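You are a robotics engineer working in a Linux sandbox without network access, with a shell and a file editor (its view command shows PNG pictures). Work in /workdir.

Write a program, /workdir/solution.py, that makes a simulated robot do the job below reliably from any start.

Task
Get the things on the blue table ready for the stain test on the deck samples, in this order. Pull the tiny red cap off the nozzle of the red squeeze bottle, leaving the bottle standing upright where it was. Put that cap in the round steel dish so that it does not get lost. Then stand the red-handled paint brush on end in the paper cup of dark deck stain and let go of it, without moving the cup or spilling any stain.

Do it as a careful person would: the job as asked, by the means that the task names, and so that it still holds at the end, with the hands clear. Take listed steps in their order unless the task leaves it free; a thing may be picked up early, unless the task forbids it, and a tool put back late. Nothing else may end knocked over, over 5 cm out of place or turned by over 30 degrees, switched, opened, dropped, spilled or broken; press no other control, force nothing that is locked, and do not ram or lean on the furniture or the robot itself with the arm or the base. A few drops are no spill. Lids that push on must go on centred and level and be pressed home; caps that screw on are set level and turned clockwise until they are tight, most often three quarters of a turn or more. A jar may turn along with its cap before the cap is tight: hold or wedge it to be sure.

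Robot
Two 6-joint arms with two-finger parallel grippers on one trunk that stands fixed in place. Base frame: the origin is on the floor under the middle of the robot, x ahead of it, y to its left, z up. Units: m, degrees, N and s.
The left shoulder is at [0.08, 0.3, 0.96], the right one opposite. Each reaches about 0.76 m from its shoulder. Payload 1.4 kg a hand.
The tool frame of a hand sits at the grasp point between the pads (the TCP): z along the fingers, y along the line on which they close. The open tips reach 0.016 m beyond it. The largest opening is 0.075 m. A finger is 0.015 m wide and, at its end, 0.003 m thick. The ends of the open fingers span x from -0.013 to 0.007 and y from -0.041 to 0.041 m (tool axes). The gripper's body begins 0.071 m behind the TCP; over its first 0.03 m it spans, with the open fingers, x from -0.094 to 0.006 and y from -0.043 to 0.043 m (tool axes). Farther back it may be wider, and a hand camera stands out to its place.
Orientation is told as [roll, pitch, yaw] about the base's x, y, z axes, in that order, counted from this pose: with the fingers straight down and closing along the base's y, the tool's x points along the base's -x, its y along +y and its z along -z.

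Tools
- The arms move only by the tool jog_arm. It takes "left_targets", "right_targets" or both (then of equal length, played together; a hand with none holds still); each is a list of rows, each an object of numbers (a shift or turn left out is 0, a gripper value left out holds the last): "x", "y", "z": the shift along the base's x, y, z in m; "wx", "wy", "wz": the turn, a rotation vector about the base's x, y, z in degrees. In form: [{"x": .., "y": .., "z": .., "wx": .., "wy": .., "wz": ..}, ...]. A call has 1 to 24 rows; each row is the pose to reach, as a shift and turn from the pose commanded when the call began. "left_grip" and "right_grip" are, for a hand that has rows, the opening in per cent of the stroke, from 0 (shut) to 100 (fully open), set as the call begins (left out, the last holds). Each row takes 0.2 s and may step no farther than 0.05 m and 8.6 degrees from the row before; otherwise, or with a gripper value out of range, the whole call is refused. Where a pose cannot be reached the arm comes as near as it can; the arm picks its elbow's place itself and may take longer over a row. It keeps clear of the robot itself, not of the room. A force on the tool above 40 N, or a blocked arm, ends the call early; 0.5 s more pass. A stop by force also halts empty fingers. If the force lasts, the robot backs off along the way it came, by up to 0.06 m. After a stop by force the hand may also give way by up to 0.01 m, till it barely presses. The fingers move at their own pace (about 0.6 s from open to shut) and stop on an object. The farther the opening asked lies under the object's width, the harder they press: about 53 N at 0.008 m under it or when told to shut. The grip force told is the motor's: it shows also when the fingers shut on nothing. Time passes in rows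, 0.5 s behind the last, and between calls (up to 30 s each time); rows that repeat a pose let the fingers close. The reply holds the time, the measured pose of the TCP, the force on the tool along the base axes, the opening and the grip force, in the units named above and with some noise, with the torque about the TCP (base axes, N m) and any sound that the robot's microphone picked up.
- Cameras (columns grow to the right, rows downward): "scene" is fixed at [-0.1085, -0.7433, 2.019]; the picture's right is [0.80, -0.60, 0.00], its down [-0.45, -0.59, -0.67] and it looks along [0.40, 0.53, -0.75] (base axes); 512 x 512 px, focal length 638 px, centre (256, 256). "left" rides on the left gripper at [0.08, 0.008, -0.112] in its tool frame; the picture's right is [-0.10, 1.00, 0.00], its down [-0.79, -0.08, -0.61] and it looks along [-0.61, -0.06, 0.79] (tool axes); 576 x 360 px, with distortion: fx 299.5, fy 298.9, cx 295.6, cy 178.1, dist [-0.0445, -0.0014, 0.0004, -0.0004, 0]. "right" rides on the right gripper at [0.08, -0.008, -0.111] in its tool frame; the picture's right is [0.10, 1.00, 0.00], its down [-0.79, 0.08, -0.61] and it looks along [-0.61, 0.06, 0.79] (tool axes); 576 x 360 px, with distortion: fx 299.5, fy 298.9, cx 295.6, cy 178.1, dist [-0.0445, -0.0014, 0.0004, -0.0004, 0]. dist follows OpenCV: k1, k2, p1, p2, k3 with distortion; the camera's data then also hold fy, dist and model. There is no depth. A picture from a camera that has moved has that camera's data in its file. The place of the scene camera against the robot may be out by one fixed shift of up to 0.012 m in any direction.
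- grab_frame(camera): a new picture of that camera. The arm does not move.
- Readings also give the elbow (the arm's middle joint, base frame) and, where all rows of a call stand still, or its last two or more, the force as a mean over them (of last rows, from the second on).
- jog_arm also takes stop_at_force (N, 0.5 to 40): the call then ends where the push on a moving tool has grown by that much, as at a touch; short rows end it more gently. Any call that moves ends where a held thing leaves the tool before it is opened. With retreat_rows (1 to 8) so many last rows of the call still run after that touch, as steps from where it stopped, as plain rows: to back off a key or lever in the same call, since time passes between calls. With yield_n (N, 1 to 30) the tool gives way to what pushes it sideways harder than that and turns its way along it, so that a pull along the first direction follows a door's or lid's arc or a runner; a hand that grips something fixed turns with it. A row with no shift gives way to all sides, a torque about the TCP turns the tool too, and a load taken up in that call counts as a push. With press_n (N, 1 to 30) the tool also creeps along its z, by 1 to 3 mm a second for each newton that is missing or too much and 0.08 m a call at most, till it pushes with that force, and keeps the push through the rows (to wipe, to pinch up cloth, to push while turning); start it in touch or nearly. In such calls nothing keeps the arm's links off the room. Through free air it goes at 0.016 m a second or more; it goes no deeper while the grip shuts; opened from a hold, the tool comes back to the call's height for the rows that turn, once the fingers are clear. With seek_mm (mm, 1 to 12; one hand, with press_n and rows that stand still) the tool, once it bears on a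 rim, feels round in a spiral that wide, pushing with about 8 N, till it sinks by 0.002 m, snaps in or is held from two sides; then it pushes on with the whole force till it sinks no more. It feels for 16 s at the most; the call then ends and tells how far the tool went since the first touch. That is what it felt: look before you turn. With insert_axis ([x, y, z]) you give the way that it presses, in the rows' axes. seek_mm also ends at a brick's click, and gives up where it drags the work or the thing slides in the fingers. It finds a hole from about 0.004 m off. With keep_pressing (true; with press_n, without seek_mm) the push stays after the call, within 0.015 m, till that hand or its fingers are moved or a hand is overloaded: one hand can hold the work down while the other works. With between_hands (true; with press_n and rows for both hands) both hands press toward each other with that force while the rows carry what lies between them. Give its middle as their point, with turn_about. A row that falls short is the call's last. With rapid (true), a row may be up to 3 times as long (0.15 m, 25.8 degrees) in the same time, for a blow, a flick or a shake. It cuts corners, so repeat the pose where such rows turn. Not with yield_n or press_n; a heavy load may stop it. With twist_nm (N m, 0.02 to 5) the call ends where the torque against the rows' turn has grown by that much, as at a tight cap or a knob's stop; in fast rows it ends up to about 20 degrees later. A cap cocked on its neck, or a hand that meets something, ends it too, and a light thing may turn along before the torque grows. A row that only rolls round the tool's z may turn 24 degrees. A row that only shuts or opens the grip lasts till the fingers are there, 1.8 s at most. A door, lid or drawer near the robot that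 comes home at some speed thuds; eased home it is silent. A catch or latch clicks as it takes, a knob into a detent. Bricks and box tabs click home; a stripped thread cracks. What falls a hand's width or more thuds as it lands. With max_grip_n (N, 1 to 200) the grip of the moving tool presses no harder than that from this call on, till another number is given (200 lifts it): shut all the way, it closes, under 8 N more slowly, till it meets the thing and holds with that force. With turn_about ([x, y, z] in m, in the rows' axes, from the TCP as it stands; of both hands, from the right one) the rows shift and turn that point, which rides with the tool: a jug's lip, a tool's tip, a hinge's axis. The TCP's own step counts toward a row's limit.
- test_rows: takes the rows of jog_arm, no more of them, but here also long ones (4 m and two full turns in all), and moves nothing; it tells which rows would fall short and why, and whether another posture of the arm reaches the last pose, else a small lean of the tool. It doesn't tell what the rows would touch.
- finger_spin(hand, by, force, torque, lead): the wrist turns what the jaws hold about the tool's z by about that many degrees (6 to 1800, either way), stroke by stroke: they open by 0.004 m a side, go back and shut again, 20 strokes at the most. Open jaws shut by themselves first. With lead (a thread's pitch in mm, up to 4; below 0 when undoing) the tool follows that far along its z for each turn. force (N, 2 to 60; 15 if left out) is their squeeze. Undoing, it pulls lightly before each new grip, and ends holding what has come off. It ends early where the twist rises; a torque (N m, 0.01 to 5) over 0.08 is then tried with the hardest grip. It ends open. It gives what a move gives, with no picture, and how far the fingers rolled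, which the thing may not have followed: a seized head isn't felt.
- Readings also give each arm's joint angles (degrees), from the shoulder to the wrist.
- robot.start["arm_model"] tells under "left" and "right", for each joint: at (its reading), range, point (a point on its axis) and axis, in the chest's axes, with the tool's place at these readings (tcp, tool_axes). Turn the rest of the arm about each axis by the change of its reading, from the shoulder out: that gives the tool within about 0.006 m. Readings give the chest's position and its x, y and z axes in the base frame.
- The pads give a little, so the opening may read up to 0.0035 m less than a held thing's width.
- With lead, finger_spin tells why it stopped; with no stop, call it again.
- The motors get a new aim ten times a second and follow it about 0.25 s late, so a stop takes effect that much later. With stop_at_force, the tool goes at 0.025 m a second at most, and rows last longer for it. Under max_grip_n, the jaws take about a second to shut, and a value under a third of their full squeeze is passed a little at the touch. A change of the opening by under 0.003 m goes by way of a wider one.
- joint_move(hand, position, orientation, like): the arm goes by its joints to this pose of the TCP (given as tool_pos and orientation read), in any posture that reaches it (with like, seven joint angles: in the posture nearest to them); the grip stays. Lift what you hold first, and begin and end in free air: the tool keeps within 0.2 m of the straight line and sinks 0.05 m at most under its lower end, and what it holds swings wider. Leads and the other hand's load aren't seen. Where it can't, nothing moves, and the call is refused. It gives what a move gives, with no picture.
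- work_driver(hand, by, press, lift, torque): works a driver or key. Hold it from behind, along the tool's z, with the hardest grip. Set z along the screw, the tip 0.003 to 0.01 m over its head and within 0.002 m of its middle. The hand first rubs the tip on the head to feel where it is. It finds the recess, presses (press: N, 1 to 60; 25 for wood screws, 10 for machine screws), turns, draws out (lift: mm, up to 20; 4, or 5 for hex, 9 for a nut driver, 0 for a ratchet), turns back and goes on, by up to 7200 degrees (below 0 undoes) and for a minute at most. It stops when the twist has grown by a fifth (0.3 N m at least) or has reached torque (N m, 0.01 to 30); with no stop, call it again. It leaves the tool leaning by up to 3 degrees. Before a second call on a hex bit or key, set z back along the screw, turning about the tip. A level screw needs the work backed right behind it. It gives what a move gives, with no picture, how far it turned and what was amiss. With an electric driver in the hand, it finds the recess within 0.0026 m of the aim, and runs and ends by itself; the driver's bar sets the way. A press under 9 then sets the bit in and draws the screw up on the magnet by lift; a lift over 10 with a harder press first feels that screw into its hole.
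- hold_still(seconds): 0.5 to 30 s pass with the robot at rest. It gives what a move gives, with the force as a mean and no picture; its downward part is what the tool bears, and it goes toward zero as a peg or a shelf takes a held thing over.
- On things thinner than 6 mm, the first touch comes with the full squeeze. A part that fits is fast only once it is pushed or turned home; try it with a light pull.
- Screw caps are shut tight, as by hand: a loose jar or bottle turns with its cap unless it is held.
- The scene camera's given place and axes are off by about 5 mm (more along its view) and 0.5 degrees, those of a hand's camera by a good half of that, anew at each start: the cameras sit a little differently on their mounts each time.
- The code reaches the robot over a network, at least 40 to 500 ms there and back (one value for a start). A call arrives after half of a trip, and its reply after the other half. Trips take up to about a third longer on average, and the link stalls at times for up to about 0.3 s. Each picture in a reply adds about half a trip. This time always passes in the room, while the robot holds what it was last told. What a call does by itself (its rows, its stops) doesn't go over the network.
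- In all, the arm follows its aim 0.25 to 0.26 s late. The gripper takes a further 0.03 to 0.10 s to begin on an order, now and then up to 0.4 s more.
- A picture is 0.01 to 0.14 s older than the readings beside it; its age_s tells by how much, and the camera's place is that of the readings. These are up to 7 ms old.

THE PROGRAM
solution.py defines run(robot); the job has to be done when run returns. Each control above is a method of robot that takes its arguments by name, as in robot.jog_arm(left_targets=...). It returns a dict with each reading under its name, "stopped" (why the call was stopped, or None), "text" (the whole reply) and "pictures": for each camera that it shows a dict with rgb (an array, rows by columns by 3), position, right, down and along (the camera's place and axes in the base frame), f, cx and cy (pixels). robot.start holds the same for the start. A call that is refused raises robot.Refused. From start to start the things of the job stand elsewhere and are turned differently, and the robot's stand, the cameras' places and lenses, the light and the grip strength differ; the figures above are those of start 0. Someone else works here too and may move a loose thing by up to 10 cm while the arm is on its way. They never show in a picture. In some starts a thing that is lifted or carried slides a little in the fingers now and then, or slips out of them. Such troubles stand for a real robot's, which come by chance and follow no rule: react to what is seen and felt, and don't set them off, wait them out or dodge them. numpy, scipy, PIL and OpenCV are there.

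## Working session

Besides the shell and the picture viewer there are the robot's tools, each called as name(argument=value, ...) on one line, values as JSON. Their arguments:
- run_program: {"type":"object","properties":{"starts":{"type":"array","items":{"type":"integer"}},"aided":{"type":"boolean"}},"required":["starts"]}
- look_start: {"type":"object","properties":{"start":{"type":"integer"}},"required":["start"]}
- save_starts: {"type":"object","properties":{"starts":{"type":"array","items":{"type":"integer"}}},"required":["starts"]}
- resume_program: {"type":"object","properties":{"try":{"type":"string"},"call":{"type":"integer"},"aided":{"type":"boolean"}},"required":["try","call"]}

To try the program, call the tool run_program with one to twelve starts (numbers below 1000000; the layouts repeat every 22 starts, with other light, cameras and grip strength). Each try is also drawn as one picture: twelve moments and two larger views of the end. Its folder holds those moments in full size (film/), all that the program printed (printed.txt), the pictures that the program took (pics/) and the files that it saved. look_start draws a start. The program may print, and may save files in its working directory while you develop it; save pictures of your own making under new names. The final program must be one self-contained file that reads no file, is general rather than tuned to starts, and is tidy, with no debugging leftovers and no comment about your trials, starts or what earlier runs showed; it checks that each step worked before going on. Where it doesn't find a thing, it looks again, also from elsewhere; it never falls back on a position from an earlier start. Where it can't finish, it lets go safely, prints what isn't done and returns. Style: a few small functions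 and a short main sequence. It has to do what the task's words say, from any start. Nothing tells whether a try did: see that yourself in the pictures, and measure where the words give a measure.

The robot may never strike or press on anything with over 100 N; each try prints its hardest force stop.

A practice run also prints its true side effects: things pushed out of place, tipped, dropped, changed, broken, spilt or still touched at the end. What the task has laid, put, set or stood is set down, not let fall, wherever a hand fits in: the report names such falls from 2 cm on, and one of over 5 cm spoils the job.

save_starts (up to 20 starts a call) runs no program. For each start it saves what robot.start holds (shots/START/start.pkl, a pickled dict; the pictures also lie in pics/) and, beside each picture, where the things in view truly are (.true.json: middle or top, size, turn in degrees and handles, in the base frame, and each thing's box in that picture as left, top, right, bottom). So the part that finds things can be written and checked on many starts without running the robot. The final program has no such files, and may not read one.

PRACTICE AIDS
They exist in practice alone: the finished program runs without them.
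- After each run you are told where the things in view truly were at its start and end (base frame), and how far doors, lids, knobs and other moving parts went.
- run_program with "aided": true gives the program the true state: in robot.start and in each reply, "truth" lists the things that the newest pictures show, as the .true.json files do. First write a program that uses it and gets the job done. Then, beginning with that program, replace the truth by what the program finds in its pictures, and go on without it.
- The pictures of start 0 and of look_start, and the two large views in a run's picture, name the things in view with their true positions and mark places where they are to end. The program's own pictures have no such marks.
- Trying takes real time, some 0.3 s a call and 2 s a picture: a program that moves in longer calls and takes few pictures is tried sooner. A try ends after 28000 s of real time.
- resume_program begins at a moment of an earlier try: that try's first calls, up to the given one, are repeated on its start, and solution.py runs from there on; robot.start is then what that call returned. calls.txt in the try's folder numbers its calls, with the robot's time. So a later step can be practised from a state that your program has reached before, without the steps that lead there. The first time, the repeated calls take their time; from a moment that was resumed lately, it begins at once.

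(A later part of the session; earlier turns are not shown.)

```bash
cd /workdir && cat src/d_robot.py src/e_bench.py
```

```text
# ---------------------------------------------------------------- the robot

JOINTS = [0, 1, 3, 4, 5, 6]  # the third reading belongs to no joint
OPEN = 0.075
FINGER_COVER = [(0, 0.008, 0.008), (-0.008, -0.015, 0.018), (-0.02, -0.05, 0.03)]
FINGER_SPHERES = 2 * len(FINGER_COVER)
HAND_COVER = [(-0.044, 0, -0.11, 0.055), (-0.044, 0, -0.165, 0.05), (0.08, 0, -0.112, 0.026), (0.04, 0, -0.125, 0.02)]


class Thing(Part):
    """A shape at a pose, given in the base frame or, while an arm holds it, in that arm's tool frame."""

    def __init__(self, name, shape, T=None, holder=None):
        super().__init__([0] * 6)
        self.name, self.shape = name, shape
        self.put(T, holder)

    def put(self, T, holder=None):
        """Set the pose (base frame, or None if it is not known) and the arm that holds the thing."""
        self.T, self.holder, self.error = inv(holder.tool()) @ T if holder else T, holder, np.zeros(6)
        on_table = [0.01, 0.01, 0, 0, 0, 0.1 * (self.shape is BRUSH)]
        self.spread = [0.004] * 3 + [0.03, 0.1, 0.03] if holder else on_table

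    def local(self):
        return self.corrected(self.T)

    def pose(self):
        return self.holder.tool() @ self.local() if self.holder else self.local()

    def middle(self):
        return apply(self.pose(), self.shape.middle)


class SceneCamera(Part):
    def __init__(self, robot):
        super().__init__([0.007] * 3 + [0.5 * DEG] * 3)
        self.robot = robot

    def camera(self, view):
        return self.corrected(view.T)

    def look(self):
        return View(self.robot.grab_frame(camera="scene")["pictures"]["scene"], self)


class Arm(Part):
    """An arm with its camera. Its error is that of the joint readings; postures are true joint angles."""

    def __init__(self, robot, side):
        super().__init__([2 * DEG] * 6)
        self.robot, self.side, self.load, self.heard = robot, side, None, ""
        model, chest = robot.start["arm_model"][side], np.array(robot.start["chest position"])
        self.rest, self.limits = (np.array(model[key])[JOINTS] * DEG for key in ("at", "range"))
        self.pivots, self.axes = np.array(model["point"])[JOINTS] + chest, unit(np.array(model["axis"])[JOINTS])
        self.rest_tool = pose(model["tcp"] + chest, turn(turn_vector(np.array(model["tool_axes"], float).T)))
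        self.read(robot.start)
        self.lens = inv(self.fk(self.angles)) @ View(robot.start["pictures"][side]).T
        self.mount, self.calibrated = Part([0.003] * 3 + [0.3 * DEG] * 3), False

    def frames(self, q):
        T, frames = np.eye(4), []
        for pivot, axis, angle in zip(self.pivots, self.axes, q - self.rest):
            R = turn(axis * angle)
            T = T @ pose(pivot - R @ pivot, R)
            frames.append(T)
        return np.array(frames)

    def fk(self, q):
        return self.frames(q)[-1] @ self.rest_tool

    def joints(self, frames):
        """The joints' pivots and axes in the base frame."""
        pivots, axes = (np.einsum("nij,nj->ni", frames[:, :3, :3], v) for v in (self.pivots, self.axes))
        return pivots + frames[:, :3, 3], axes

    def step(self, q, T, damping):
        """A damped change of the posture q that brings the tool nearer to T, and how far off it is."""
        frames = self.frames(q)
        now, (pivots, axes) = frames[-1] @ self.rest_tool, self.joints(frames)
        miss = np.r_[place(T) - place(now), 0.2 * turn_vector(T[:3, :3] @ now[:3, :3].T)]
        J = np.r_[np.cross(axes, place(now) - pivots).T, 0.2 * axes.T]
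        return J.T @ np.linalg.solve(J @ J.T + damping ** 2 * np.eye(6), miss), norm(miss)

    def ik(self, T, q=None, margin=0.0):
        """The posture near q that puts the tool at T with every joint that far from its stops, or None."""
        if q is None:
            q = np.array([self.swing(place(T)), 20 * DEG, 80 * DEG, 30 * DEG, 90 * DEG, 0])
        for _ in range(30):
            step, miss = self.step(q, T, 0.0055)
            if miss < 5e-5:
                return q
            q = np.clip(q + step * min(1, 0.5 / np.abs(step).max()), *(self.limits + [margin, -margin]).T)
        return None

    def bearing(self, point):
        return heading(point - self.pivots[0])

    def swing(self, point):
        """The angle of the first joint that points the arm at a point."""
        return self.bearing(point) * self.axes[0, 2]

    def read(self, reply):
        roll, pitch, yaw = np.array(reply[self.side + "_orientation"]) * DEG
        T = pose(reply[self.side + "_tool_pos"], turn(yaw * Z) @ turn(pitch * Y) @ turn(roll * X) @ aim(0, 0))
        rough = np.array(reply[self.side + "_joint angles"])[JOINTS] * DEG
        fine = self.ik(T, rough, -1)
        self.angles, self.width = rough if fine is None else fine, float(reply[self.side + "_grip_width"])

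    def posture(self):
        return self.angles + self.error

    def tool(self):
        return self.fk(self.posture())

    def camera(self, view):
        return self.fk(view.angles + self.error) @ self.mount.corrected(self.lens)

    def fingers(self):
        return [Thing("finger", FINGERS[side], self.tool() @ pose(side * self.width / 2 * Y), self) for side in FINGERS]

    def look(self, hide_fingers=True):
        view = View(self.robot.grab_frame(camera=self.side)["pictures"][self.side], self)
        angles = self.ik(view.T @ inv(self.lens), self.angles, -1)
        view.angles = self.angles = self.angles if angles is None else angles
        view.clear[275:] = 0
        for finger in self.fingers() * hide_fingers:
            view.hide(apply(inv(self.mount.corrected(self.lens)) @ finger.T, finger.shape.rings.reshape(-1, 3)))
        return view

    def calibrate(self):
        """Find how the camera sits on the hand from the fingers; this needs a light ground behind them."""
        if not self.calibrated:
            view, fingers = self.look(hide_fingers=False), self.fingers()
            self.mount.error = np.zeros(6)
            self.calibrated = fit([view], fingers, [self.mount], 24).min() > 0.55

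    def spheres(self, q=None, loaded=True):
        """Spheres (x, y, z, radius) that cover the fingers, the hand, its load and the forearm in posture q."""
        frames = self.frames(self.posture() if q is None else q)
        tool, (pivots, _) = frames[-1] @ self.rest_tool, self.joints(frames)
        hand = [(x, side * self.width / 2, z, r) for side in (-1, 1) for x, z, r in FINGER_COVER] + HAND_COVER
        if loaded and self.load and self.load.shape is BRUSH:
            head = grid((0, 1), (0.016, 0.016), (0.04, 0.04)) + 0.052 * Z
            hand += [(*point, 0.012) for point in apply(self.load.local(), head)]
        hand = np.array(hand)
        return np.r_[np.c_[apply(tool, hand[:, :3]), hand[:, 3]], np.c_[np.linspace(*pivots[2:4], 5), [0.045] * 5]]

    def jog(self, poses, **options):
        """Send the tool through poses (as the readings give them) from where it reads to be."""
        base = self.fk(self.angles)
        for first in range(0, len(poses), 24):
            batch = poses[first:first + 24]
            steps = [np.r_[place(T) - place(base), turn_vector(T[:3, :3] @ base[:3, :3].T) / DEG] for T in batch]
            rows = [dict(zip(("x", "y", "z", "wx", "wy", "wz"), step.tolist())) for step in steps]
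            reply = self.robot.jog_arm(**{self.side + "_targets": rows}, **options)
            self.read(reply)
            base, self.heard = batch[-1], self.heard + (reply.get("heard") or "")
            if self.load and (self.width < 0.004 or "left the tool" in (reply["stopped"] or "")):
                lost, self.load = self.load, None
                lost.put(None)
                raise Trouble(f"the {lost.name} slipped out of the fingers")
            if reply["stopped"]:
                raise Trouble(f"the {self.side} arm was stopped: {reply['stopped']}")

    def follow(self, postures, pace=0.04):
        """Go through the postures by the joints, by about pace metres a row."""
        poses = []
        for a, b in zip([self.posture()] + postures, postures):
            fine = [self.fk(q - self.error) for q in np.linspace(a, b, 9)]
            length = max(max(norm(place(B) - place(A)), 0.3 * norm(turn_vector(B[:3, :3] @ A[:3, :3].T)))
                         for A, B in zip(fine, fine[1:])) * 8
            poses += [self.fk(q - self.error) for q in np.linspace(a, b, int(length / pace) + 2)[1:]]
        self.jog(poses)

    def move(self, T, pace=0.015, within=None):
        """Go straight to T and, if a tolerance is given, settle there."""
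        now, postures = self.tool(), [self.posture()]
        shift, rotation = place(T) - place(now), turn_vector(T[:3, :3] @ now[:3, :3].T)
        if not within or norm(shift) > 0.006:
            for share in np.linspace(0, 1, int(norm(shift) / 0.04) + 2)[1:]:
                postures.append(self.ik(nudge(now, share * shift, share * rotation), postures[-1], -3 * DEG))
                if postures[-1] is None:
                    raise Trouble(f"the {self.side} arm does not reach")
            self.follow(postures[1:], pace)
        if within:
            self.settle(T, within)

    def settle(self, T, within):
        """The joints stop short on their friction: urge them on, but not so far as to lean on anything."""
        urged = np.zeros(3)
        for _ in range(8):
            goal = self.posture() + self.step(self.posture(), T, 0.1)[0]
            shift = place(self.fk(goal)) - place(self.tool())
            if norm(shift) < within or norm(urged) > 0.02:
                return
            urged += shift
            self.follow([goal], 0.01)

    def grip(self, width, force=200):
        rows = [self.fk(self.angles)] * (4 if force == 200 else 8)
        self.jog(rows, max_grip_n=force, **{self.side + "_grip": 100 * width / OPEN})


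# ---------------------------------------------------------------- the bench

SEEN = 0.55  # the share of an outline that shows a thing to be there
SPOTS = grid((0.33, 0.006), (0.55, 0.006), (0, 1)) + [0.58, -0.08, 0]
UP, PARK = np.array([[0, -25, 80, 70, 90, 0], [-40, -40, 90, 60, 90, 0]]) * DEG
LOOKOUTS = np.array([[30, -10, 76, 84, 90, 0], [5, -25, 88, 82, 90, 0], [45, -25, 88, 82, 90, 0]]) * DEG
MARGIN = 6 * DEG
DISH_FLOOR = 0.017


def raised(q, angle):
    """The posture with the whole arm swung up about the shoulder."""
    return q - [0, angle, 0, 0, 0, 0]


class Bench:
    """The things on the table, the eyes that find them and the arms that move among them."""

    def __init__(self, robot):
        self.robot, self.scene, self.arms = robot, SceneCamera(robot), [Arm(robot, "left"), Arm(robot, "right")]
        self.bottle, self.dish = Thing("bottle", CAPPED_BOTTLE), Thing("dish", DISH)
        self.cup, self.brush, self.cap = Thing("cup", CUP), Thing("brush", BRUSH), Thing("cap", CAP)
        self.things = [self.bottle, self.dish, self.cup, self.brush]

    def other(self, arm):
        return self.arms[arm is self.arms[0]]

    def dish_floor(self):
        return apply(self.dish.pose(), DISH_FLOOR * Z)

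    def in_dish(self, point):
        return bool(norm((point - self.dish_floor())[:2]) < 0.065)

    def known(self):
        return [thing for thing in self.things if thing.T is not None and not thing.holder]

    def find(self, thing, views, within=np.inf):
        """Search the views for a thing, within a distance of its last place. Returns whether it was found."""
        poses, spots = [standing((0, 0))], SPOTS
        if thing.holder:
            tool, T = thing.holder.tool(), thing.pose()
            poses = [nudge(T, rotation=swing * DEG * tool[:3, 1], about=place(tool)) for swing in range(-60, 61, 3)]
            spots = grid((0.008, 0.004), (0.008, 0.004), (0.03, 0.005))
        elif thing is self.brush:
            poses = [lying((0, 0), yaw * DEG) for yaw in range(0, 360, 10)]
        if thing.T is not None and not thing.holder:
            spots = SPOTS[norm((SPOTS - thing.middle())[:, :2], axis=1) < within]
        for view in views:
            score, T = search(view, thing.shape, poses, spots)
            if score > (0.45 if thing in (self.dish, self.brush) else 0.72):
                trial = Thing(thing.name, thing.shape, T, thing.holder)
                if fit([view], [trial], [trial], 4) > SEEN:
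                    thing.put(trial.pose(), thing.holder)
                    return True
        return False

    def locate(self, thing, views, arm=None):
        """Fit a thing and an arm's error to new views, searching them if need be. Returns whether they show it."""
        if thing is self.cap:
            return self.spot_cap(views[0])
        parts = [thing, arm] if arm else [thing]
        for search_again in (True, False):
            before = [part.error for part in parts]
            shares = fit(views, [thing], parts).ravel()
            if (shares[:2].max() if thing.holder else shares[0]) > SEEN:
                return True
            for part, error in zip(parts, before):
                part.error = error
            if not (search_again and self.find(thing, views, 0.13)):
                return False

    def spot_cap(self, view):
        """Place the fallen cap at the nearest red speck that the view shows. Returns whether there is one."""
        was = place(self.cap.pose())
        spots = [spot for spot, _ in red_specks(view, was[2]) if norm(spot - was) < 0.024]
        if spots:
            self.cap.put(pose(min(spots, key=lambda spot: norm(spot - was))))
        return bool(spots)

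    def watch(self, thing, arm):
        """Measure a thing with an arm's camera and the scene camera; it has to be about where it was."""
        was, views = thing.middle(), [arm.look(), self.scene.look()]
        if not self.locate(thing, views, arm):
            raise Trouble(f"the {thing.name} is not where the {arm.side} hand looks for it")
        if norm(thing.middle() - was) > 0.025:
            raise Trouble(f"the {thing.name} has been moved")
        return views

    def refresh(self):
        """Notice things that have been moved; returns those that the scene camera does not show."""
        views = [self.scene.look()]
        return [thing for thing in self.known() if not self.locate(thing, views)]

    def look_around(self):
        """Views of the table from the scene camera and from the free hands."""
        views = [self.scene.look()]
        for arm in self.arms:
            if not arm.load:
                for q in LOOKOUTS:
                    self.travel(arm, q)
                    arm.calibrate()
                    views.append(arm.look())
                self.travel(arm, PARK)
        return views

    def survey(self):
        """Find the things, and with them the errors of the arms and the cameras."""
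        for arm in self.arms:
            arm.follow([UP, PARK])
        views = self.look_around()
        for thing in self.things:
            self.find(thing, views[:1])
        fit(views, self.known(), [self.scene, *self.arms, *self.known(), *views[1:]], 36)
        for arm in self.arms:
            arm.spread = [0.4 * DEG] * 6
        for thing in self.things:
            if thing.T is None:
                self.find(thing, views[1:])

    def require(self, thing):
        """Make sure that a thing's place is known, looking from the hands if the scene camera does not show it."""
        if thing in self.refresh() or thing.T is None:
            if not self.find(thing, self.look_around()):
                raise Trouble(f"the {thing.name} was not found")

    def gaps(self, centres, radii, ignore=()):
        """The room between each sphere and the things that stand on the table."""
        gaps = np.ones(len(centres))
        for thing in (self.bottle, self.dish, self.cup):
            if thing not in ignore and thing.T is not None:
                away = centres - place(thing.pose())
                out, over = norm(away[:, :2], axis=1) - thing.shape.radius, away[:, 2] - thing.shape.height
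                gaps = np.minimum(gaps, np.hypot(np.maximum(out, 0), np.maximum(over, 0)) - radii)
        return gaps

    def room(self, arm, postures, ignore=(), at_work=False):
        """The least room that the arm has to the things, the other arm and the table in these postures.

        At work, the fingers may touch the table and the load is left out.
        """
        if any(q is None for q in postures):
            return -1
        spheres, others = np.array([arm.spheres(q, not at_work) for q in postures]), self.other(arm).spheres()
        above = (spheres[..., 2] - spheres[..., 3] - TABLE)[:, FINGER_SPHERES * at_work:]
        spheres = spheres.reshape(-1, 4)
        between = norm(spheres[:, None, :3] - others[:, :3], axis=-1) - spheres[:, 3:] - others[:, 3]
        return min(self.gaps(spheres[:, :3], spheres[:, 3], ignore).min(), between.min() - 0.02, above.min())

    def travel(self, arm, goal, pace=0.04):
        """Go to a posture by the lowest route that keeps clear of everything."""
        if goal is None:
            raise Trouble(f"the {arm.side} arm does not reach")
        start = arm.posture()
        wanted = min(0.04, self.room(arm, [start, goal]) - 0.004)
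        routes = []
        for first, last in sorted(itertools.product(np.arange(0, 60, 12) * DEG, repeat=2), key=sum):
            route = [raised(start, first), raised(goal, last), goal]
            way = np.concatenate([np.linspace(a, b, 14) for a, b in zip([start] + route, route)])
            routes.append((self.room(arm, way), route))
            if routes[-1][0] > wanted:
                break
        room, route = max(routes, key=lambda option: option[0])
        if room < min(0.005, wanted):
            raise Trouble(f"the {arm.side} arm has no clear way")
        arm.follow(route, pace)
```

```bash
cd /workdir && cat src/f_plans.py src/g_steps.py
```

```text
# ---------------------------------------------------------------- planning

ROOM, AMPLE = 0.012, 0.035


def choose(options, what):
    """The best of (room, cost, plan) options: room counts up to what is ample, less the cost."""
    options = [(min(room, AMPLE) - cost, plan) for room, cost, plan in options if room > ROOM]
    if not options:
        raise Trouble(f"no way to reach {what}")
    return max(options, key=lambda option: option[0])[1]


def reach(arm, poses):
    return [arm.ik(T, margin=MARGIN) for T in poses]


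def standoff(arm, T, distance):
    """The pose that points at T's place from that far, leaning no more than the arm's reach needs."""
    across = turn(arm.bearing(place(T)) * Z) @ Y
    for lean in range(0, 50, 7):
        back = nudge(T, rotation=-lean * DEG * across) @ pose(-distance * Z)
        if arm.ik(back, margin=MARGIN) is not None:
            break
    return back


def cap_approach(bottle, yaw, pitch):
    """Tool poses that close in on the cap from the side; the last has it between the fingertips."""
    at = apply(bottle.pose(), 0.222 * Z) - aim(yaw, pitch) @ [0.001, 0, 0.005]
    ahead = turn(yaw * Z) @ X
    return [pose(at - back * ahead, aim(yaw, pitch - dip * DEG)) for back, dip in ((0.16, 30), (0.08, 15), (0.03, 0), (0, 0))]


def low_over(point, R):
    """The tool pose with axes R that has the lowest corner of the fingertips at a point's height, over it."""
    return pose(point - R @ [0, 0, 0.016] + 0.0065 * abs(R[2, 0]) * Z, R)


def plan_low(bench, arm, point):
    """Options for the tool's axes when the fingertips go down to a point in the dish or on the table."""
    dish = [bench.dish] * bench.in_dish(point)
    for off, pitch in itertools.product((0, -20, 20, -40, 40, -60, 60), (0, 10, 20, 30, 40, 50)):
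        R = aim(arm.bearing(point) + off * DEG, pitch * DEG)
        T = low_over(point, R)
        if not (dish and pitch > 40):
            room = bench.room(arm, reach(arm, [T, standoff(arm, T, 0.11)]), dish, at_work=True)
            yield room, 1e-4 * (abs(off) + abs(pitch - 20)), (arm, R)


def plan_cap(bench):
    """Options for the arm, its heading and its pitch when it pulls the cap."""
    for arm in bench.arms:
        to_dish = max(room for room, _, _ in plan_low(bench, arm, bench.dish_floor()))
        for off, pitch in itertools.product((0, -15, 15, -30, 30), (80, 90, 100, 110)):
            yaw = arm.bearing(place(bench.bottle.pose())) + off * DEG
            poses = cap_approach(bench.bottle, yaw, pitch * DEG)
            postures = reach(arm, poses + [nudge(poses[-1], 0.05 * Z)])
            room = min(bench.room(arm, postures, [bench.bottle]), to_dish)
            if room > 0:
                stretch = max(50 - postures[-1][2] / DEG, 0)
                yield room, 1e-4 * (abs(off) + 3 * abs(pitch - 90) + 5 * stretch), (arm, yaw, pitch * DEG)


def handle_grasp(brush, tilt, flipped=False):
    """The tool pose that grips the lying brush (pose) by its neck, the fingers tilted toward the bristles."""
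    yaw = heading(brush[:3, 2])
    R = aim(yaw + np.pi, tilt) if flipped else aim(yaw, -tilt)
    return low_over(apply(brush, 0.15 * Z) * [1, 1, 0] + (TABLE + 0.0005) * Z + 0.007 * R[:, 2] * [1, 1, 0], R)


def upright(cup, yaw, height, lean=0.0):
    """Pose of the brush with its tip that high over the middle of the cup, leaning toward yaw."""
    return pose(apply(cup.pose(), height * Z), turn((yaw + np.pi) * Z) @ turn(-lean * Y))


def plan_dip(bench, arm, held):
    """Options for the heading in which the arm lowers the brush (at held in the tool frame) into the cup."""
    for off in (0, -15, 15, -30, 30):
        yaw = arm.bearing(place(bench.cup.pose())) + off * DEG
        poses = [upright(bench.cup, yaw, *stage) @ inv(held) for stage in ((HOVER, 0), (FLOOR, 0), (FLOOR, LEAN))]
        poses.append(nudge(poses[-1], turn(yaw * Z) @ WITHDRAW))
        yield bench.room(arm, reach(arm, poses), at_work=True), 1e-4 * abs(off), yaw


def grasp_room(bench, arm, T):
    q = arm.ik(T, margin=MARGIN)
    if q is None:
        return -1
    return bench.room(arm, [q, raised(q, 15 * DEG)] + reach(arm, [standoff(arm, T, 0.11)]), at_work=True)


def plan_brush(bench, brush):
    """Options for the arm and the tilt with which it takes the brush (pose) to stand it in the cup."""
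    for arm, tilt in itertools.product(bench.arms, (0, 7, 14, 24, -7, -14)):
        T = handle_grasp(brush, tilt * DEG)
        room = grasp_room(bench, arm, T)
        if room > 0:
            room = min(room, max(room for room, _, _ in plan_dip(bench, arm, inv(T) @ brush)))
            yield room, 2e-4 * abs(tilt - 4) + 0.01 * (arm.side == "left"), (arm, tilt * DEG)


def plan_turn(bench):
    """Options for laying the brush down again where it can be taken with its bristles toward the hand's camera."""
    grasps = list(itertools.product(bench.arms, np.array([0, -15, 15, -30, 30, -45, 45]) * DEG, (False, True)))
    grasps = [(grasp_room(bench, grasp[0], handle_grasp(bench.brush.pose(), *grasp[1:])), grasp) for grasp in grasps]
    for spot, yaw in itertools.product(grid((0, 1), (0.2, 0.05)) + [0.42, -0.22], (-120, -90, 90, 120)):
        laid = lying(spot, yaw * DEG)
        free = bench.gaps(apply(laid, np.linspace(0, 0.22, 8)[:, None] * Z), 0.04).min()
        if free > ROOM:
            free = min(free, max([min(room, AMPLE) - cost for room, cost, _ in plan_brush(bench, laid)], default=-1))
        for room, (arm, tilt, flipped) in grasps:
            if min(room, free) > ROOM:
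                room = min(room, free, grasp_room(bench, arm, handle_grasp(laid, tilt, flipped)))
                yield room, 0.03 * norm(spot - bench.brush.middle()[:2]) + 0.01 * abs(tilt), (arm, tilt, flipped, laid)


def plan_aside(bench, arm):
    """Options for the tool's pose when it lays its load on a free spot of the table."""
    for spot, yaw in itertools.product(grid((0.1, 0.1), (0.3, 0.05)) + [0.47, -0.05], range(0, 360, 45)):
        if arm.load is bench.brush:
            T = lying(spot, yaw * DEG) @ inv(arm.load.local())
            points = apply(lying(spot, yaw * DEG), np.linspace(0, 0.22, 8)[:, None] * Z)
        else:
            points = np.array([[*spot, TABLE + 0.003]])
            T = low_over(points[0], aim(yaw * DEG, 20 * DEG))
        yield min(bench.gaps(points, 0.03).min(), grasp_room(bench, arm, T)), 0.01 * norm(spot - place(arm.tool())[:2]), T


def plan_lookout(bench, arm, point):
    """Options for a posture from which the hand's camera sees the point and what is above it."""
    for off, pitch, distance in itertools.product((0, -20, 20, -40, 40), (30, 42, 55), (0.33, 0.39, 0.46)):
        R = aim(arm.bearing(point) + off * DEG, pitch * DEG)
        eye = point - distance * R @ turn(-23 * DEG * Y) @ Z
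        q = arm.ik(pose(eye - R @ place(arm.lens), R), margin=MARGIN)
        sight = bench.gaps(np.linspace(eye, point, 20), 0.02, [bench.cup, bench.dish]).min()
        yield min(bench.room(arm, [q]) - 0.02, sight), 1e-4 * (abs(off) + abs(pitch - 42)) + 0.05 * (distance - 0.33), q


# ---------------------------------------------------------------- the steps

HOVER, FLOOR = 0.14, 0.007  # heights of the brush's tip: clear of the cup's rim, and just over its bottom
GENTLY = 15  # newtons of grip on the cap
LEAN, WITHDRAW = 11 * DEG, np.array([-0.08, 0, 0.03])


def take_hold(arm, thing, thinnest, thickest):
    """Check that the shut fingers have the thing between them."""
    if not thinnest < arm.width < thickest:
        raise Trouble(f"the fingers missed the {thing.name}")
    thing.put(thing.pose(), arm)
    arm.load = thing


def let_go(arm, width):
    thing, arm.load = arm.load, None
    thing.put(thing.pose())
    arm.grip(width)


def lift(arm):
    """Raise the hand, straight up if it reaches."""
    above = nudge(arm.tool(), HOVER * Z)
    if arm.ik(above, arm.posture(), MARGIN) is None:
        arm.follow([raised(arm.posture(), 14 * DEG)], 0.015)
    else:
        arm.move(above)


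def reach_down(bench, arm, thing, opening, target):
    """Put the open fingers round a thing on the table, looking again as they near the pose target()."""
    arm.grip(opening)
    bench.travel(arm, arm.ik(standoff(arm, target(), 0.11)))
    bench.watch(thing, arm)
    arm.move(standoff(arm, target(), 0.035), within=0.005)
    bench.watch(thing, arm)
    arm.move(nudge(target(), 0.008 * Z), within=0.003)
    bench.watch(thing, arm)
    arm.move(target(), pace=0.005, within=0.002)


def set_down(arm, T, width):
    """Lower the load until the tool is at T, and let go of it."""
    arm.move(nudge(T, 0.012 * Z), within=0.004)
    arm.move(T, pace=0.005, within=0.003)
    let_go(arm, width)


def pinch_cap(arm, T):
    """Shut the fingers gently on the cap, clear of the nozzle; its taper tells whether they are low enough."""
    arm.heard = ""
    for drop in (0, 0.003, 0.006):
        if drop:
            arm.grip(0.03)
        arm.move(nudge(T, -drop * Z), within=0.0015)
        arm.grip(0, GENTLY)
        if arm.width > 0.006 or "pop" in arm.heard:
            return


def tug(arm):
    """Pull upward by degrees, leaning against the wrist's give, until the cap has popped and is clear."""
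    start = arm.tool()
    give = 120 * DEG * unit(np.cross(start[:3, 2], Z))
    for _ in range(24):
        risen = place(arm.tool())[2] - place(start)[2]
        loose = arm.heard.rfind("pop") > arm.heard.rfind("snap")
        if loose and risen > 0.015:
            return
        if not loose and risen > 0.005:
            break
        step = 0.012 if loose else 0.004
        arm.move(nudge(start, (risen + step) * Z, step * give), pace=0.004)
    arm.move(start, pace=0.004, within=0.002)
    let_go(arm, 0.045)
    raise Trouble("the cap did not come off")


def cap_on_nozzle(bench, view):
    points = apply(inv(view.camera()) @ bench.bottle.pose(), grid(*[(0.002, 0.002)] * 3) + 0.221 * Z)
    return lookup(view.maps["red"], view.project(points)[None]).mean() > 0.3


def pull_cap(bench):
    bottle = bench.bottle
    bench.require(bottle)
    if bench.cap.holder:
        return
    arm, yaw, pitch = choose(plan_cap(bench), "the cap")
    arm.grip(0.045)
    bench.travel(arm, arm.ik(cap_approach(bottle, yaw, pitch)[0]))
    view = bench.watch(bottle, arm)[0]
    if bottle.shape is BOTTLE and not cap_on_nozzle(bench, view):
        return bench.travel(arm, PARK)
    for stage, within in ((1, 0.005), (2, 0.004), (3, 0.003)):
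        arm.move(cap_approach(bottle, yaw, pitch)[stage], within=within)
        bench.watch(bottle, arm)
    pinch_cap(arm, cap_approach(bottle, yaw, pitch)[3])
    bottle.shape = BOTTLE
    bench.cap.put(bottle.pose() @ pose(0.213 * Z))
    take_hold(arm, bench.cap, 0.004, 0.012)
    tug(arm)
    arm.move(nudge(cap_approach(bottle, yaw, pitch)[2], 0.02 * Z))
    arm.move(cap_approach(bottle, yaw, pitch)[0])
    bench.watch(bottle, arm)


def cap_in_dish(bench, views):
    return any(bench.in_dish(spot) for view in views for spot, _ in red_specks(view, bench.dish_floor()[2]))


def recover_cap(bench, views):
    """Pick the cap up from where the views show it on the table; if they do not, look at the nozzle again."""
    specks = [speck for view in views for speck in red_specks(view, TABLE + 0.004)]
    specks = [(spot, bare) for spot, bare in specks if bare > 0.5 and norm(SPOTS[:, :2] - spot[:2], axis=1).min() < 0.05]
    if not specks:
        pull_cap(bench)
        if not bench.cap.holder:
            raise Trouble("the cap was not found")
        return
    spot = max(specks, key=lambda a: sum(bare ** 4 for spot, bare in specks if norm(spot - a[0]) < 0.02))[0]
    bench.cap.put(pose(spot))
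    arm, R = choose((option for arm in bench.arms for option in plan_low(bench, arm, spot)), "the cap")
    reach_down(bench, arm, bench.cap, 0.035, lambda: low_over(place(bench.cap.pose()) - 0.006 * Z, R))
    arm.grip(0, GENTLY)
    take_hold(arm, bench.cap, 0.004, 0.016)
    lift(arm)


def put_cap_in_dish(bench):
    bench.require(bench.dish)
    if not bench.cap.holder:
        views = bench.look_around()
        if cap_in_dish(bench, views):
            return
        recover_cap(bench, views)
    arm, R = choose(plan_low(bench, bench.cap.holder, bench.dish_floor()), "the dish")
    bench.travel(arm, arm.ik(standoff(arm, low_over(bench.dish_floor(), R), 0.11)), 0.025)
    bench.watch(bench.dish, arm)
    set_down(arm, low_over(bench.dish_floor(), R), 0.04)
    arm.move(standoff(arm, arm.tool(), 0.11))
    if not cap_in_dish(bench, bench.watch(bench.dish, arm)):
        raise Trouble("the cap is not seen in the dish")
    bench.travel(arm, PARK)


def pick_brush(bench, arm, tilt, flipped=False):
    reach_down(bench, arm, bench.brush, 0.06, lambda: handle_grasp(bench.brush.pose(), tilt, flipped))
    arm.grip(0)
    take_hold(arm, bench.brush, 0.014, 0.034)
    lift(arm)


def lay_down(bench, arm, T):
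    bench.travel(arm, arm.ik(standoff(arm, T, 0.11)), 0.025)
    set_down(arm, T, 0.06)
    lift(arm)
    bench.travel(arm, PARK)


def turn_brush(bench):
    arm, tilt, flipped, laid = choose(plan_turn(bench), "the brush")
    pick_brush(bench, arm, tilt, flipped)
    lay_down(bench, arm, laid @ inv(bench.brush.local()))
    bench.brush.put(laid)
    bench.require(bench.brush)


def fetch_brush(bench):
    bench.require(bench.brush)
    if not any(room > ROOM for room, _, _ in plan_brush(bench, bench.brush.pose())):
        turn_brush(bench)
    pick_brush(bench, *choose(plan_brush(bench, bench.brush.pose()), "the brush"))


def dip_brush(bench):
    """Lower the held brush into the cup while the other hand's camera and the scene camera watch both."""
    brush, cup, arm = bench.brush, bench.cup, bench.brush.holder
    watcher = bench.other(arm)
    bench.refresh()
    yaw = choose(plan_dip(bench, arm, brush.local()), "the cup")

    def target(height, lean=0.0):
        return upright(cup, yaw, height, lean) @ inv(brush.local())

    bench.travel(arm, arm.ik(target(HOVER)), 0.025)
    bench.travel(watcher, choose(plan_lookout(bench, watcher, apply(cup.pose(), 0.11 * Z)), "a view of the cup"))
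    for shape, height in ((BRUSH, 0.125), (BRUSH, 0.08), (HANDLE, 0.04), (HANDLE, 0.015), (HANDLE, FLOOR)):
        views, brush.shape = bench.watch(cup, watcher) + [arm.look()], shape
        seen, brush.shape = bench.locate(brush, views, arm), BRUSH
        if not seen:
            raise Trouble("the brush is not seen over the cup")
        arm.move(target(height), pace=0.008, within=0.002)
    arm.move(target(FLOOR, LEAN), pace=0.006)
    let_go(arm, OPEN)
    brush.put(None)
    arm.move(nudge(arm.tool(), turn(yaw * Z) @ WITHDRAW))
    bench.travel(arm, PARK)
    return bench.watch(cup, watcher)


def brush_in_cup(bench, view):
    """Whether the view shows the handle rising from the cup."""
    leans = [upright(bench.cup, yaw * DEG, FLOOR, lean * DEG) for yaw in range(0, 360, 15) for lean in (4, 14, 19, 24)]
    poses = [T @ pose(R=turn(spin * DEG * Z)) for T in leans for spin in (0, 60, 120)]
    return search(view, HANDLE, poses, grid((0.012, 0.004), (0.012, 0.004), (0, 1)))[0] > 0.6


def stand_brush(bench):
    if not bench.brush.holder:
        if bench.brush.T is None and brush_in_cup(bench, bench.scene.look()):
            return
        fetch_brush(bench)
    if not any(brush_in_cup(bench, view) for view in dip_brush(bench)):
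        raise Trouble("the brush is not seen standing in the cup")


def stand_clear(bench):
    """Lift the hands away from the things, and park those that hold nothing."""
    for arm in bench.arms:
        if not arm.load and arm.width < 0.04:
            arm.grip(0.045)
        if bench.room(arm, [arm.posture()]) < 0.03:
            lift(arm)
    for arm in bench.arms:
        if not arm.load and norm(arm.posture() - PARK) > 0.2:
            bench.travel(arm, PARK)


def put_loads_aside(bench):
    for arm in bench.arms:
        if arm.load:
            lay_down(bench, arm, choose(plan_aside(bench, arm), "a free spot"))


def achieve(bench, step, name, tries):
    """Take a step, standing clear and starting it afresh after any trouble. Returns whether it worked."""
    for tried in range(tries):
        try:
            if tried:
                stand_clear(bench)
            step(bench)
            return True
        except (Trouble, bench.robot.Refused) as trouble:
            print(f"Could not yet {name}: {trouble}.")
    return False


def run(robot):
    bench = Bench(robot)
    steps = [(Bench.survey, "look over the table"), (pull_cap, "pull the cap off the bottle"),
             (put_cap_in_dish, "put the cap in the dish"), (stand_brush, "stand the brush in the cup")]
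    while steps and achieve(bench, *steps[0], tries=6):
        steps.pop(0)
    achieve(bench, stand_clear, "clear the hands", tries=2)
    achieve(bench, put_loads_aside, "lay down what is held", tries=2)
    print("Not done: " + ", ".join(name for _, name in steps) + "." if steps else "All done.")
```

```bash
cd /workdir && cat dev/debug.py dev/build.sh dev/sum.py dev/load.py dev/ed.py dev/steps.py; ls runs | tail -30
```

```text
import pickle, sys, traceback
np.set_printoptions(precision=2, suppress=True, linewidth=200)
_LOG = []
_F = open("trace.txt", "w")
def _p(*a): print(*a, file=_F, flush=True)
def _who(n=2):
    f = sys._getframe(n); names = []
    while f and f.f_code.co_name != "_run": names.append(f.f_code.co_name); f = f.f_back
    return "/".join(n for n in names[::-1] if n[0] not in "_<" and n not in ("run", "achieve"))
def _bare(r): return dict(r, pictures={c: {a: b for a, b in p.items() if a != "rgb"} for c, p in r.get("pictures", {}).items()})
class _Proxy:
    def __init__(s, r): s.r, s.start, s.Refused, s.n, s.last = r, r.start, r.Refused, 0, r.start; _LOG.append(("start", {}, _bare(r.start)))
    def __getattr__(s, name):
        def call(**k):
            r = getattr(s.r, name)(**k); s.n += 1; _LOG.append((name, k, _bare(r)))
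            if "clock" in r: s.last = r
            odd = {a: b for a, b in r.items() if a in ("heard", "stopped") and b or "reach" in a}
            if odd: _p(s.n, "!!", _who(), odd)
            return r
        return call
_fit, _move, _grip, _run, _init = fit, Arm.move, Arm.grip, run, Trouble.__init__
def fit(views, things, parts, slack=12):
    m0 = [t.middle() for t in things]
    r = _fit(views, things, parts, slack)
    _p(_R.n, _who(), [t.name for t in things], r.round(2).tolist(), "d", [((t.middle() - m) * 1000).round(1).tolist() for t, m in zip(things, m0)],
       *[(p.error / DEG).round(1) for p in parts if isinstance(p, Arm)], *[(p.error[:3] * 1000).round(1) for p in parts if type(p) in (Part, SceneCamera)],
       *[t.middle().round(4).tolist() for t in things if len(views) > 3], *[((p.error[:3]*1000).round(1), (p.error[3:]/DEG).round(1)) for p in things if p.holder and p.name != "finger"])
    return r
def move(s, T, *a, **k):
    n = _R.n; _move(s, T, *a, **k)
    _p(_R.n, _who().replace("achieve/", ""), s.side, "calls", _R.n - n, "miss", ((place(s.tool()) - place(T)) * 1000).round(1), (turn_vector(s.tool()[:3, :3] @ T[:3, :3].T) / DEG).round(1), "F", _R.last[s.side + "_force"], "t", _R.last["clock"], "w", s.width)
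def grip(s, w, *a, **k):
    _grip(s, w, *a, **k); _p(_R.n, _who(), s.side, "grip", w, s.width, _R.last[s.side + "_grip_force"])
_bic, _rs = brush_in_cup, red_specks
def brush_in_cup(b, v):
    r = _bic(b, v); _p(_R.n, "brush_in_cup", r); return r
_con = cap_on_nozzle
def cap_on_nozzle(b, v):
    r = _con(b, v); _p(_R.n, "cap_on_nozzle", r); return r
def red_specks(v, h):
    r = _rs(v, h); _p(_R.n, "specks", [(a.round(4).tolist(), round(float(b), 2)) for a, b in r]); return r
def _trouble(s, *a):
    _init(s, *a); _p(_R.n, "TROUBLE", _who(), *a); print("at call", _R.n, end=": ")
Arm.move, Arm.grip, Trouble.__init__ = move, grip, _trouble
def run(robot):
    global _R
    _R = _Proxy(robot)
    try: _run(_R)
    except Exception: traceback.print_exc(file=sys.stdout, limit=-4)
    finally:
        if type(robot).__name__ != "Replay": pickle.dump(_LOG, open("log.pkl", "wb"))
cd /workdir; cat src/*.py > solution.py; [ "$1" = final ] || cat dev/debug.py >> solution.py; python3 -m py_compile solution.py; wc -l solution.py
import sys,glob,re
for d in sorted(glob.glob(sys.argv[1])):
    L=open(d+'/trace.txt').read().split('\n'); o=[]
    for i,l in enumerate(L):
        if 'pinch_cap' in l and ' calls ' in l: o.append('pinch%s miss%s'%(re.search(r'calls (\d+)',l)[1],re.search(r'miss (\[.*?\])',l)[1].replace(' ',',').replace(',,',',')))
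        if 'grip 0 ' in l: o.append('w%.1f/%.0fN'%(float(l.split()[-2])*1000,float(l.split()[-1])))
        if '/tug' in l and ' calls ' in l: o.append('.')
        if '!!' in l: o.append(str(re.findall(r"'heard': '(.*?)'",l))+('STOP' if 'stopped' in l else ''))
        if 'TROUBLE' in l: o.append('<'+' '.join(l.split()[3:])+'>')
    print(d[5:],' '.join(o).replace('. ','.'))
import pickle,json,glob,sys,os,time
for _f in sorted(glob.glob('/workdir/src/*.py')): exec(compile(open(_f).read(),_f,'exec'))
np.set_printoptions(precision=4,suppress=True,linewidth=170)
inv=np.linalg.inv
def start(s): return pickle.load(open(f'/workdir/shots/{s}/start.pkl','rb'))
def truth_of(t):
    o={}
    for x in t:
        n=x['name']; c=x.get('centre',x.get('top'))
        if n.startswith('red sq'): o['bottle']=standing(c)
        if n.startswith('steel'): o['dish']=standing(c)
        if n.startswith('paint b'): o['brush']=lying(c,x['yaw']*DEG)
        if n.startswith('cup') or n.startswith('stain cup'): o['cup']=standing(c)
    return o
def truth(s):
    o={}
    for k in (s%22+22,s%22):
        for f in glob.glob(f'/workdir/shots/{k}/pics/*.true.json'): o.update(truth_of(json.load(open(f))['things']))
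    return o
def pic(f):
    d=json.load(open(f[:-4]+'.json')); d['rgb']=cv2.imread(f)[:,:,::-1]; return d
def draw(view,items,z=1,crop=None):
    im=cv2.resize(view.rgb[:,:,::-1].clip(0,255).astype(np.uint8),None,fx=z,fy=z,interpolation=cv2.INTER_CUBIC); allp=[]
    for sh,T in items:
        p,n,l,c=outline(view,sh,T); uv=view.project(apply(T,p)); allp+=list(uv)
        for q in uv: cv2.circle(im,tuple(np.rint((q+.5)*z-.5).astype(int).tolist()),1 if z>1 else 0,(0,255,0),-1)
    if crop:
        c=(np.clip(np.min(allp,0),0,view.size)+np.clip(np.max(allp,0),0,view.size))/2*z
        im=cv2.getRectSubPix(im,crop,tuple(np.rint(c).tolist()))
    return im
def tile(ims,cols,out='/workdir/dev/s.jpg'):
    H=max(i.shape[0] for i in ims);W=max(i.shape[1] for i in ims); n=-(-len(ims)//cols)
    S=np.zeros((H*n,W*cols,3),np.uint8)
    for k,i in enumerate(ims): S[k//cols*H:k//cols*H+i.shape[0],k%cols*W:k%cols*W+i.shape[1]]=i
    cv2.imwrite(out,S)
def sub(f,*pairs):
    p='/workdir/src/'+f if not f.startswith('dev') else '/workdir/'+f
    s=open(p).read()
    for a,b in zip(pairs[::2],pairs[1::2]):
        assert a in s,(f,a)
        s=s.replace(a,b)
    open(p,'w').write(s)
def between(f,a,b,new):
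    p='/workdir/src/'+f; s=open(p).read(); i=s.index(a); j=s.index(b,i) if b else len(s)
    open(p,'w').write(s[:i]+new+s[j:])
import pickle,sys,numpy as np
np.set_printoptions(precision=1,suppress=True,linewidth=200)
L=pickle.load(open(sys.argv[1]+'/log.pkl','rb')); a,b=map(int,sys.argv[2:4])
last=L[0][2]; off={'left':np.zeros(3),'right':np.zeros(3)}
for n,(name,k,r) in enumerate(L):
    if name!='jog_arm': continue
    side='left' if 'left_targets' in k else 'right'; rows=k[side+'_targets']; c=np.array([rows[-1][x] for x in 'xyz'])*1000; w=np.array([rows[-1]['w'+x] for x in 'xyz'])
    d=(np.array(r[side+'_tool_pos'])-last[side+'_tool_pos'])*1000; off[side]+=c-d
    if a<=n<=b: print(n,side[0],len(rows),'cmd',c,w,'got',d,'off',off[side],'dq',(np.array(r[side+'_joint angles'])-last[side+'_joint angles'])[[0,1,3,4,5,6]],'F',r[side+'_force'])
    last=r
021_start70
021_start71
021_start72
021_start73
021_start74
021_start76
021_start77
021_start78
022_start74
023_start71
024_start68
025_start66
026_start68
027_start66
028_start71
029_start68
030_start66
031_start71
032_start74
033_start79
033_start80
033_start81
033_start82
033_start83
033_start84
033_start85
033_start86
033_start87
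033_start88
033_start90
```

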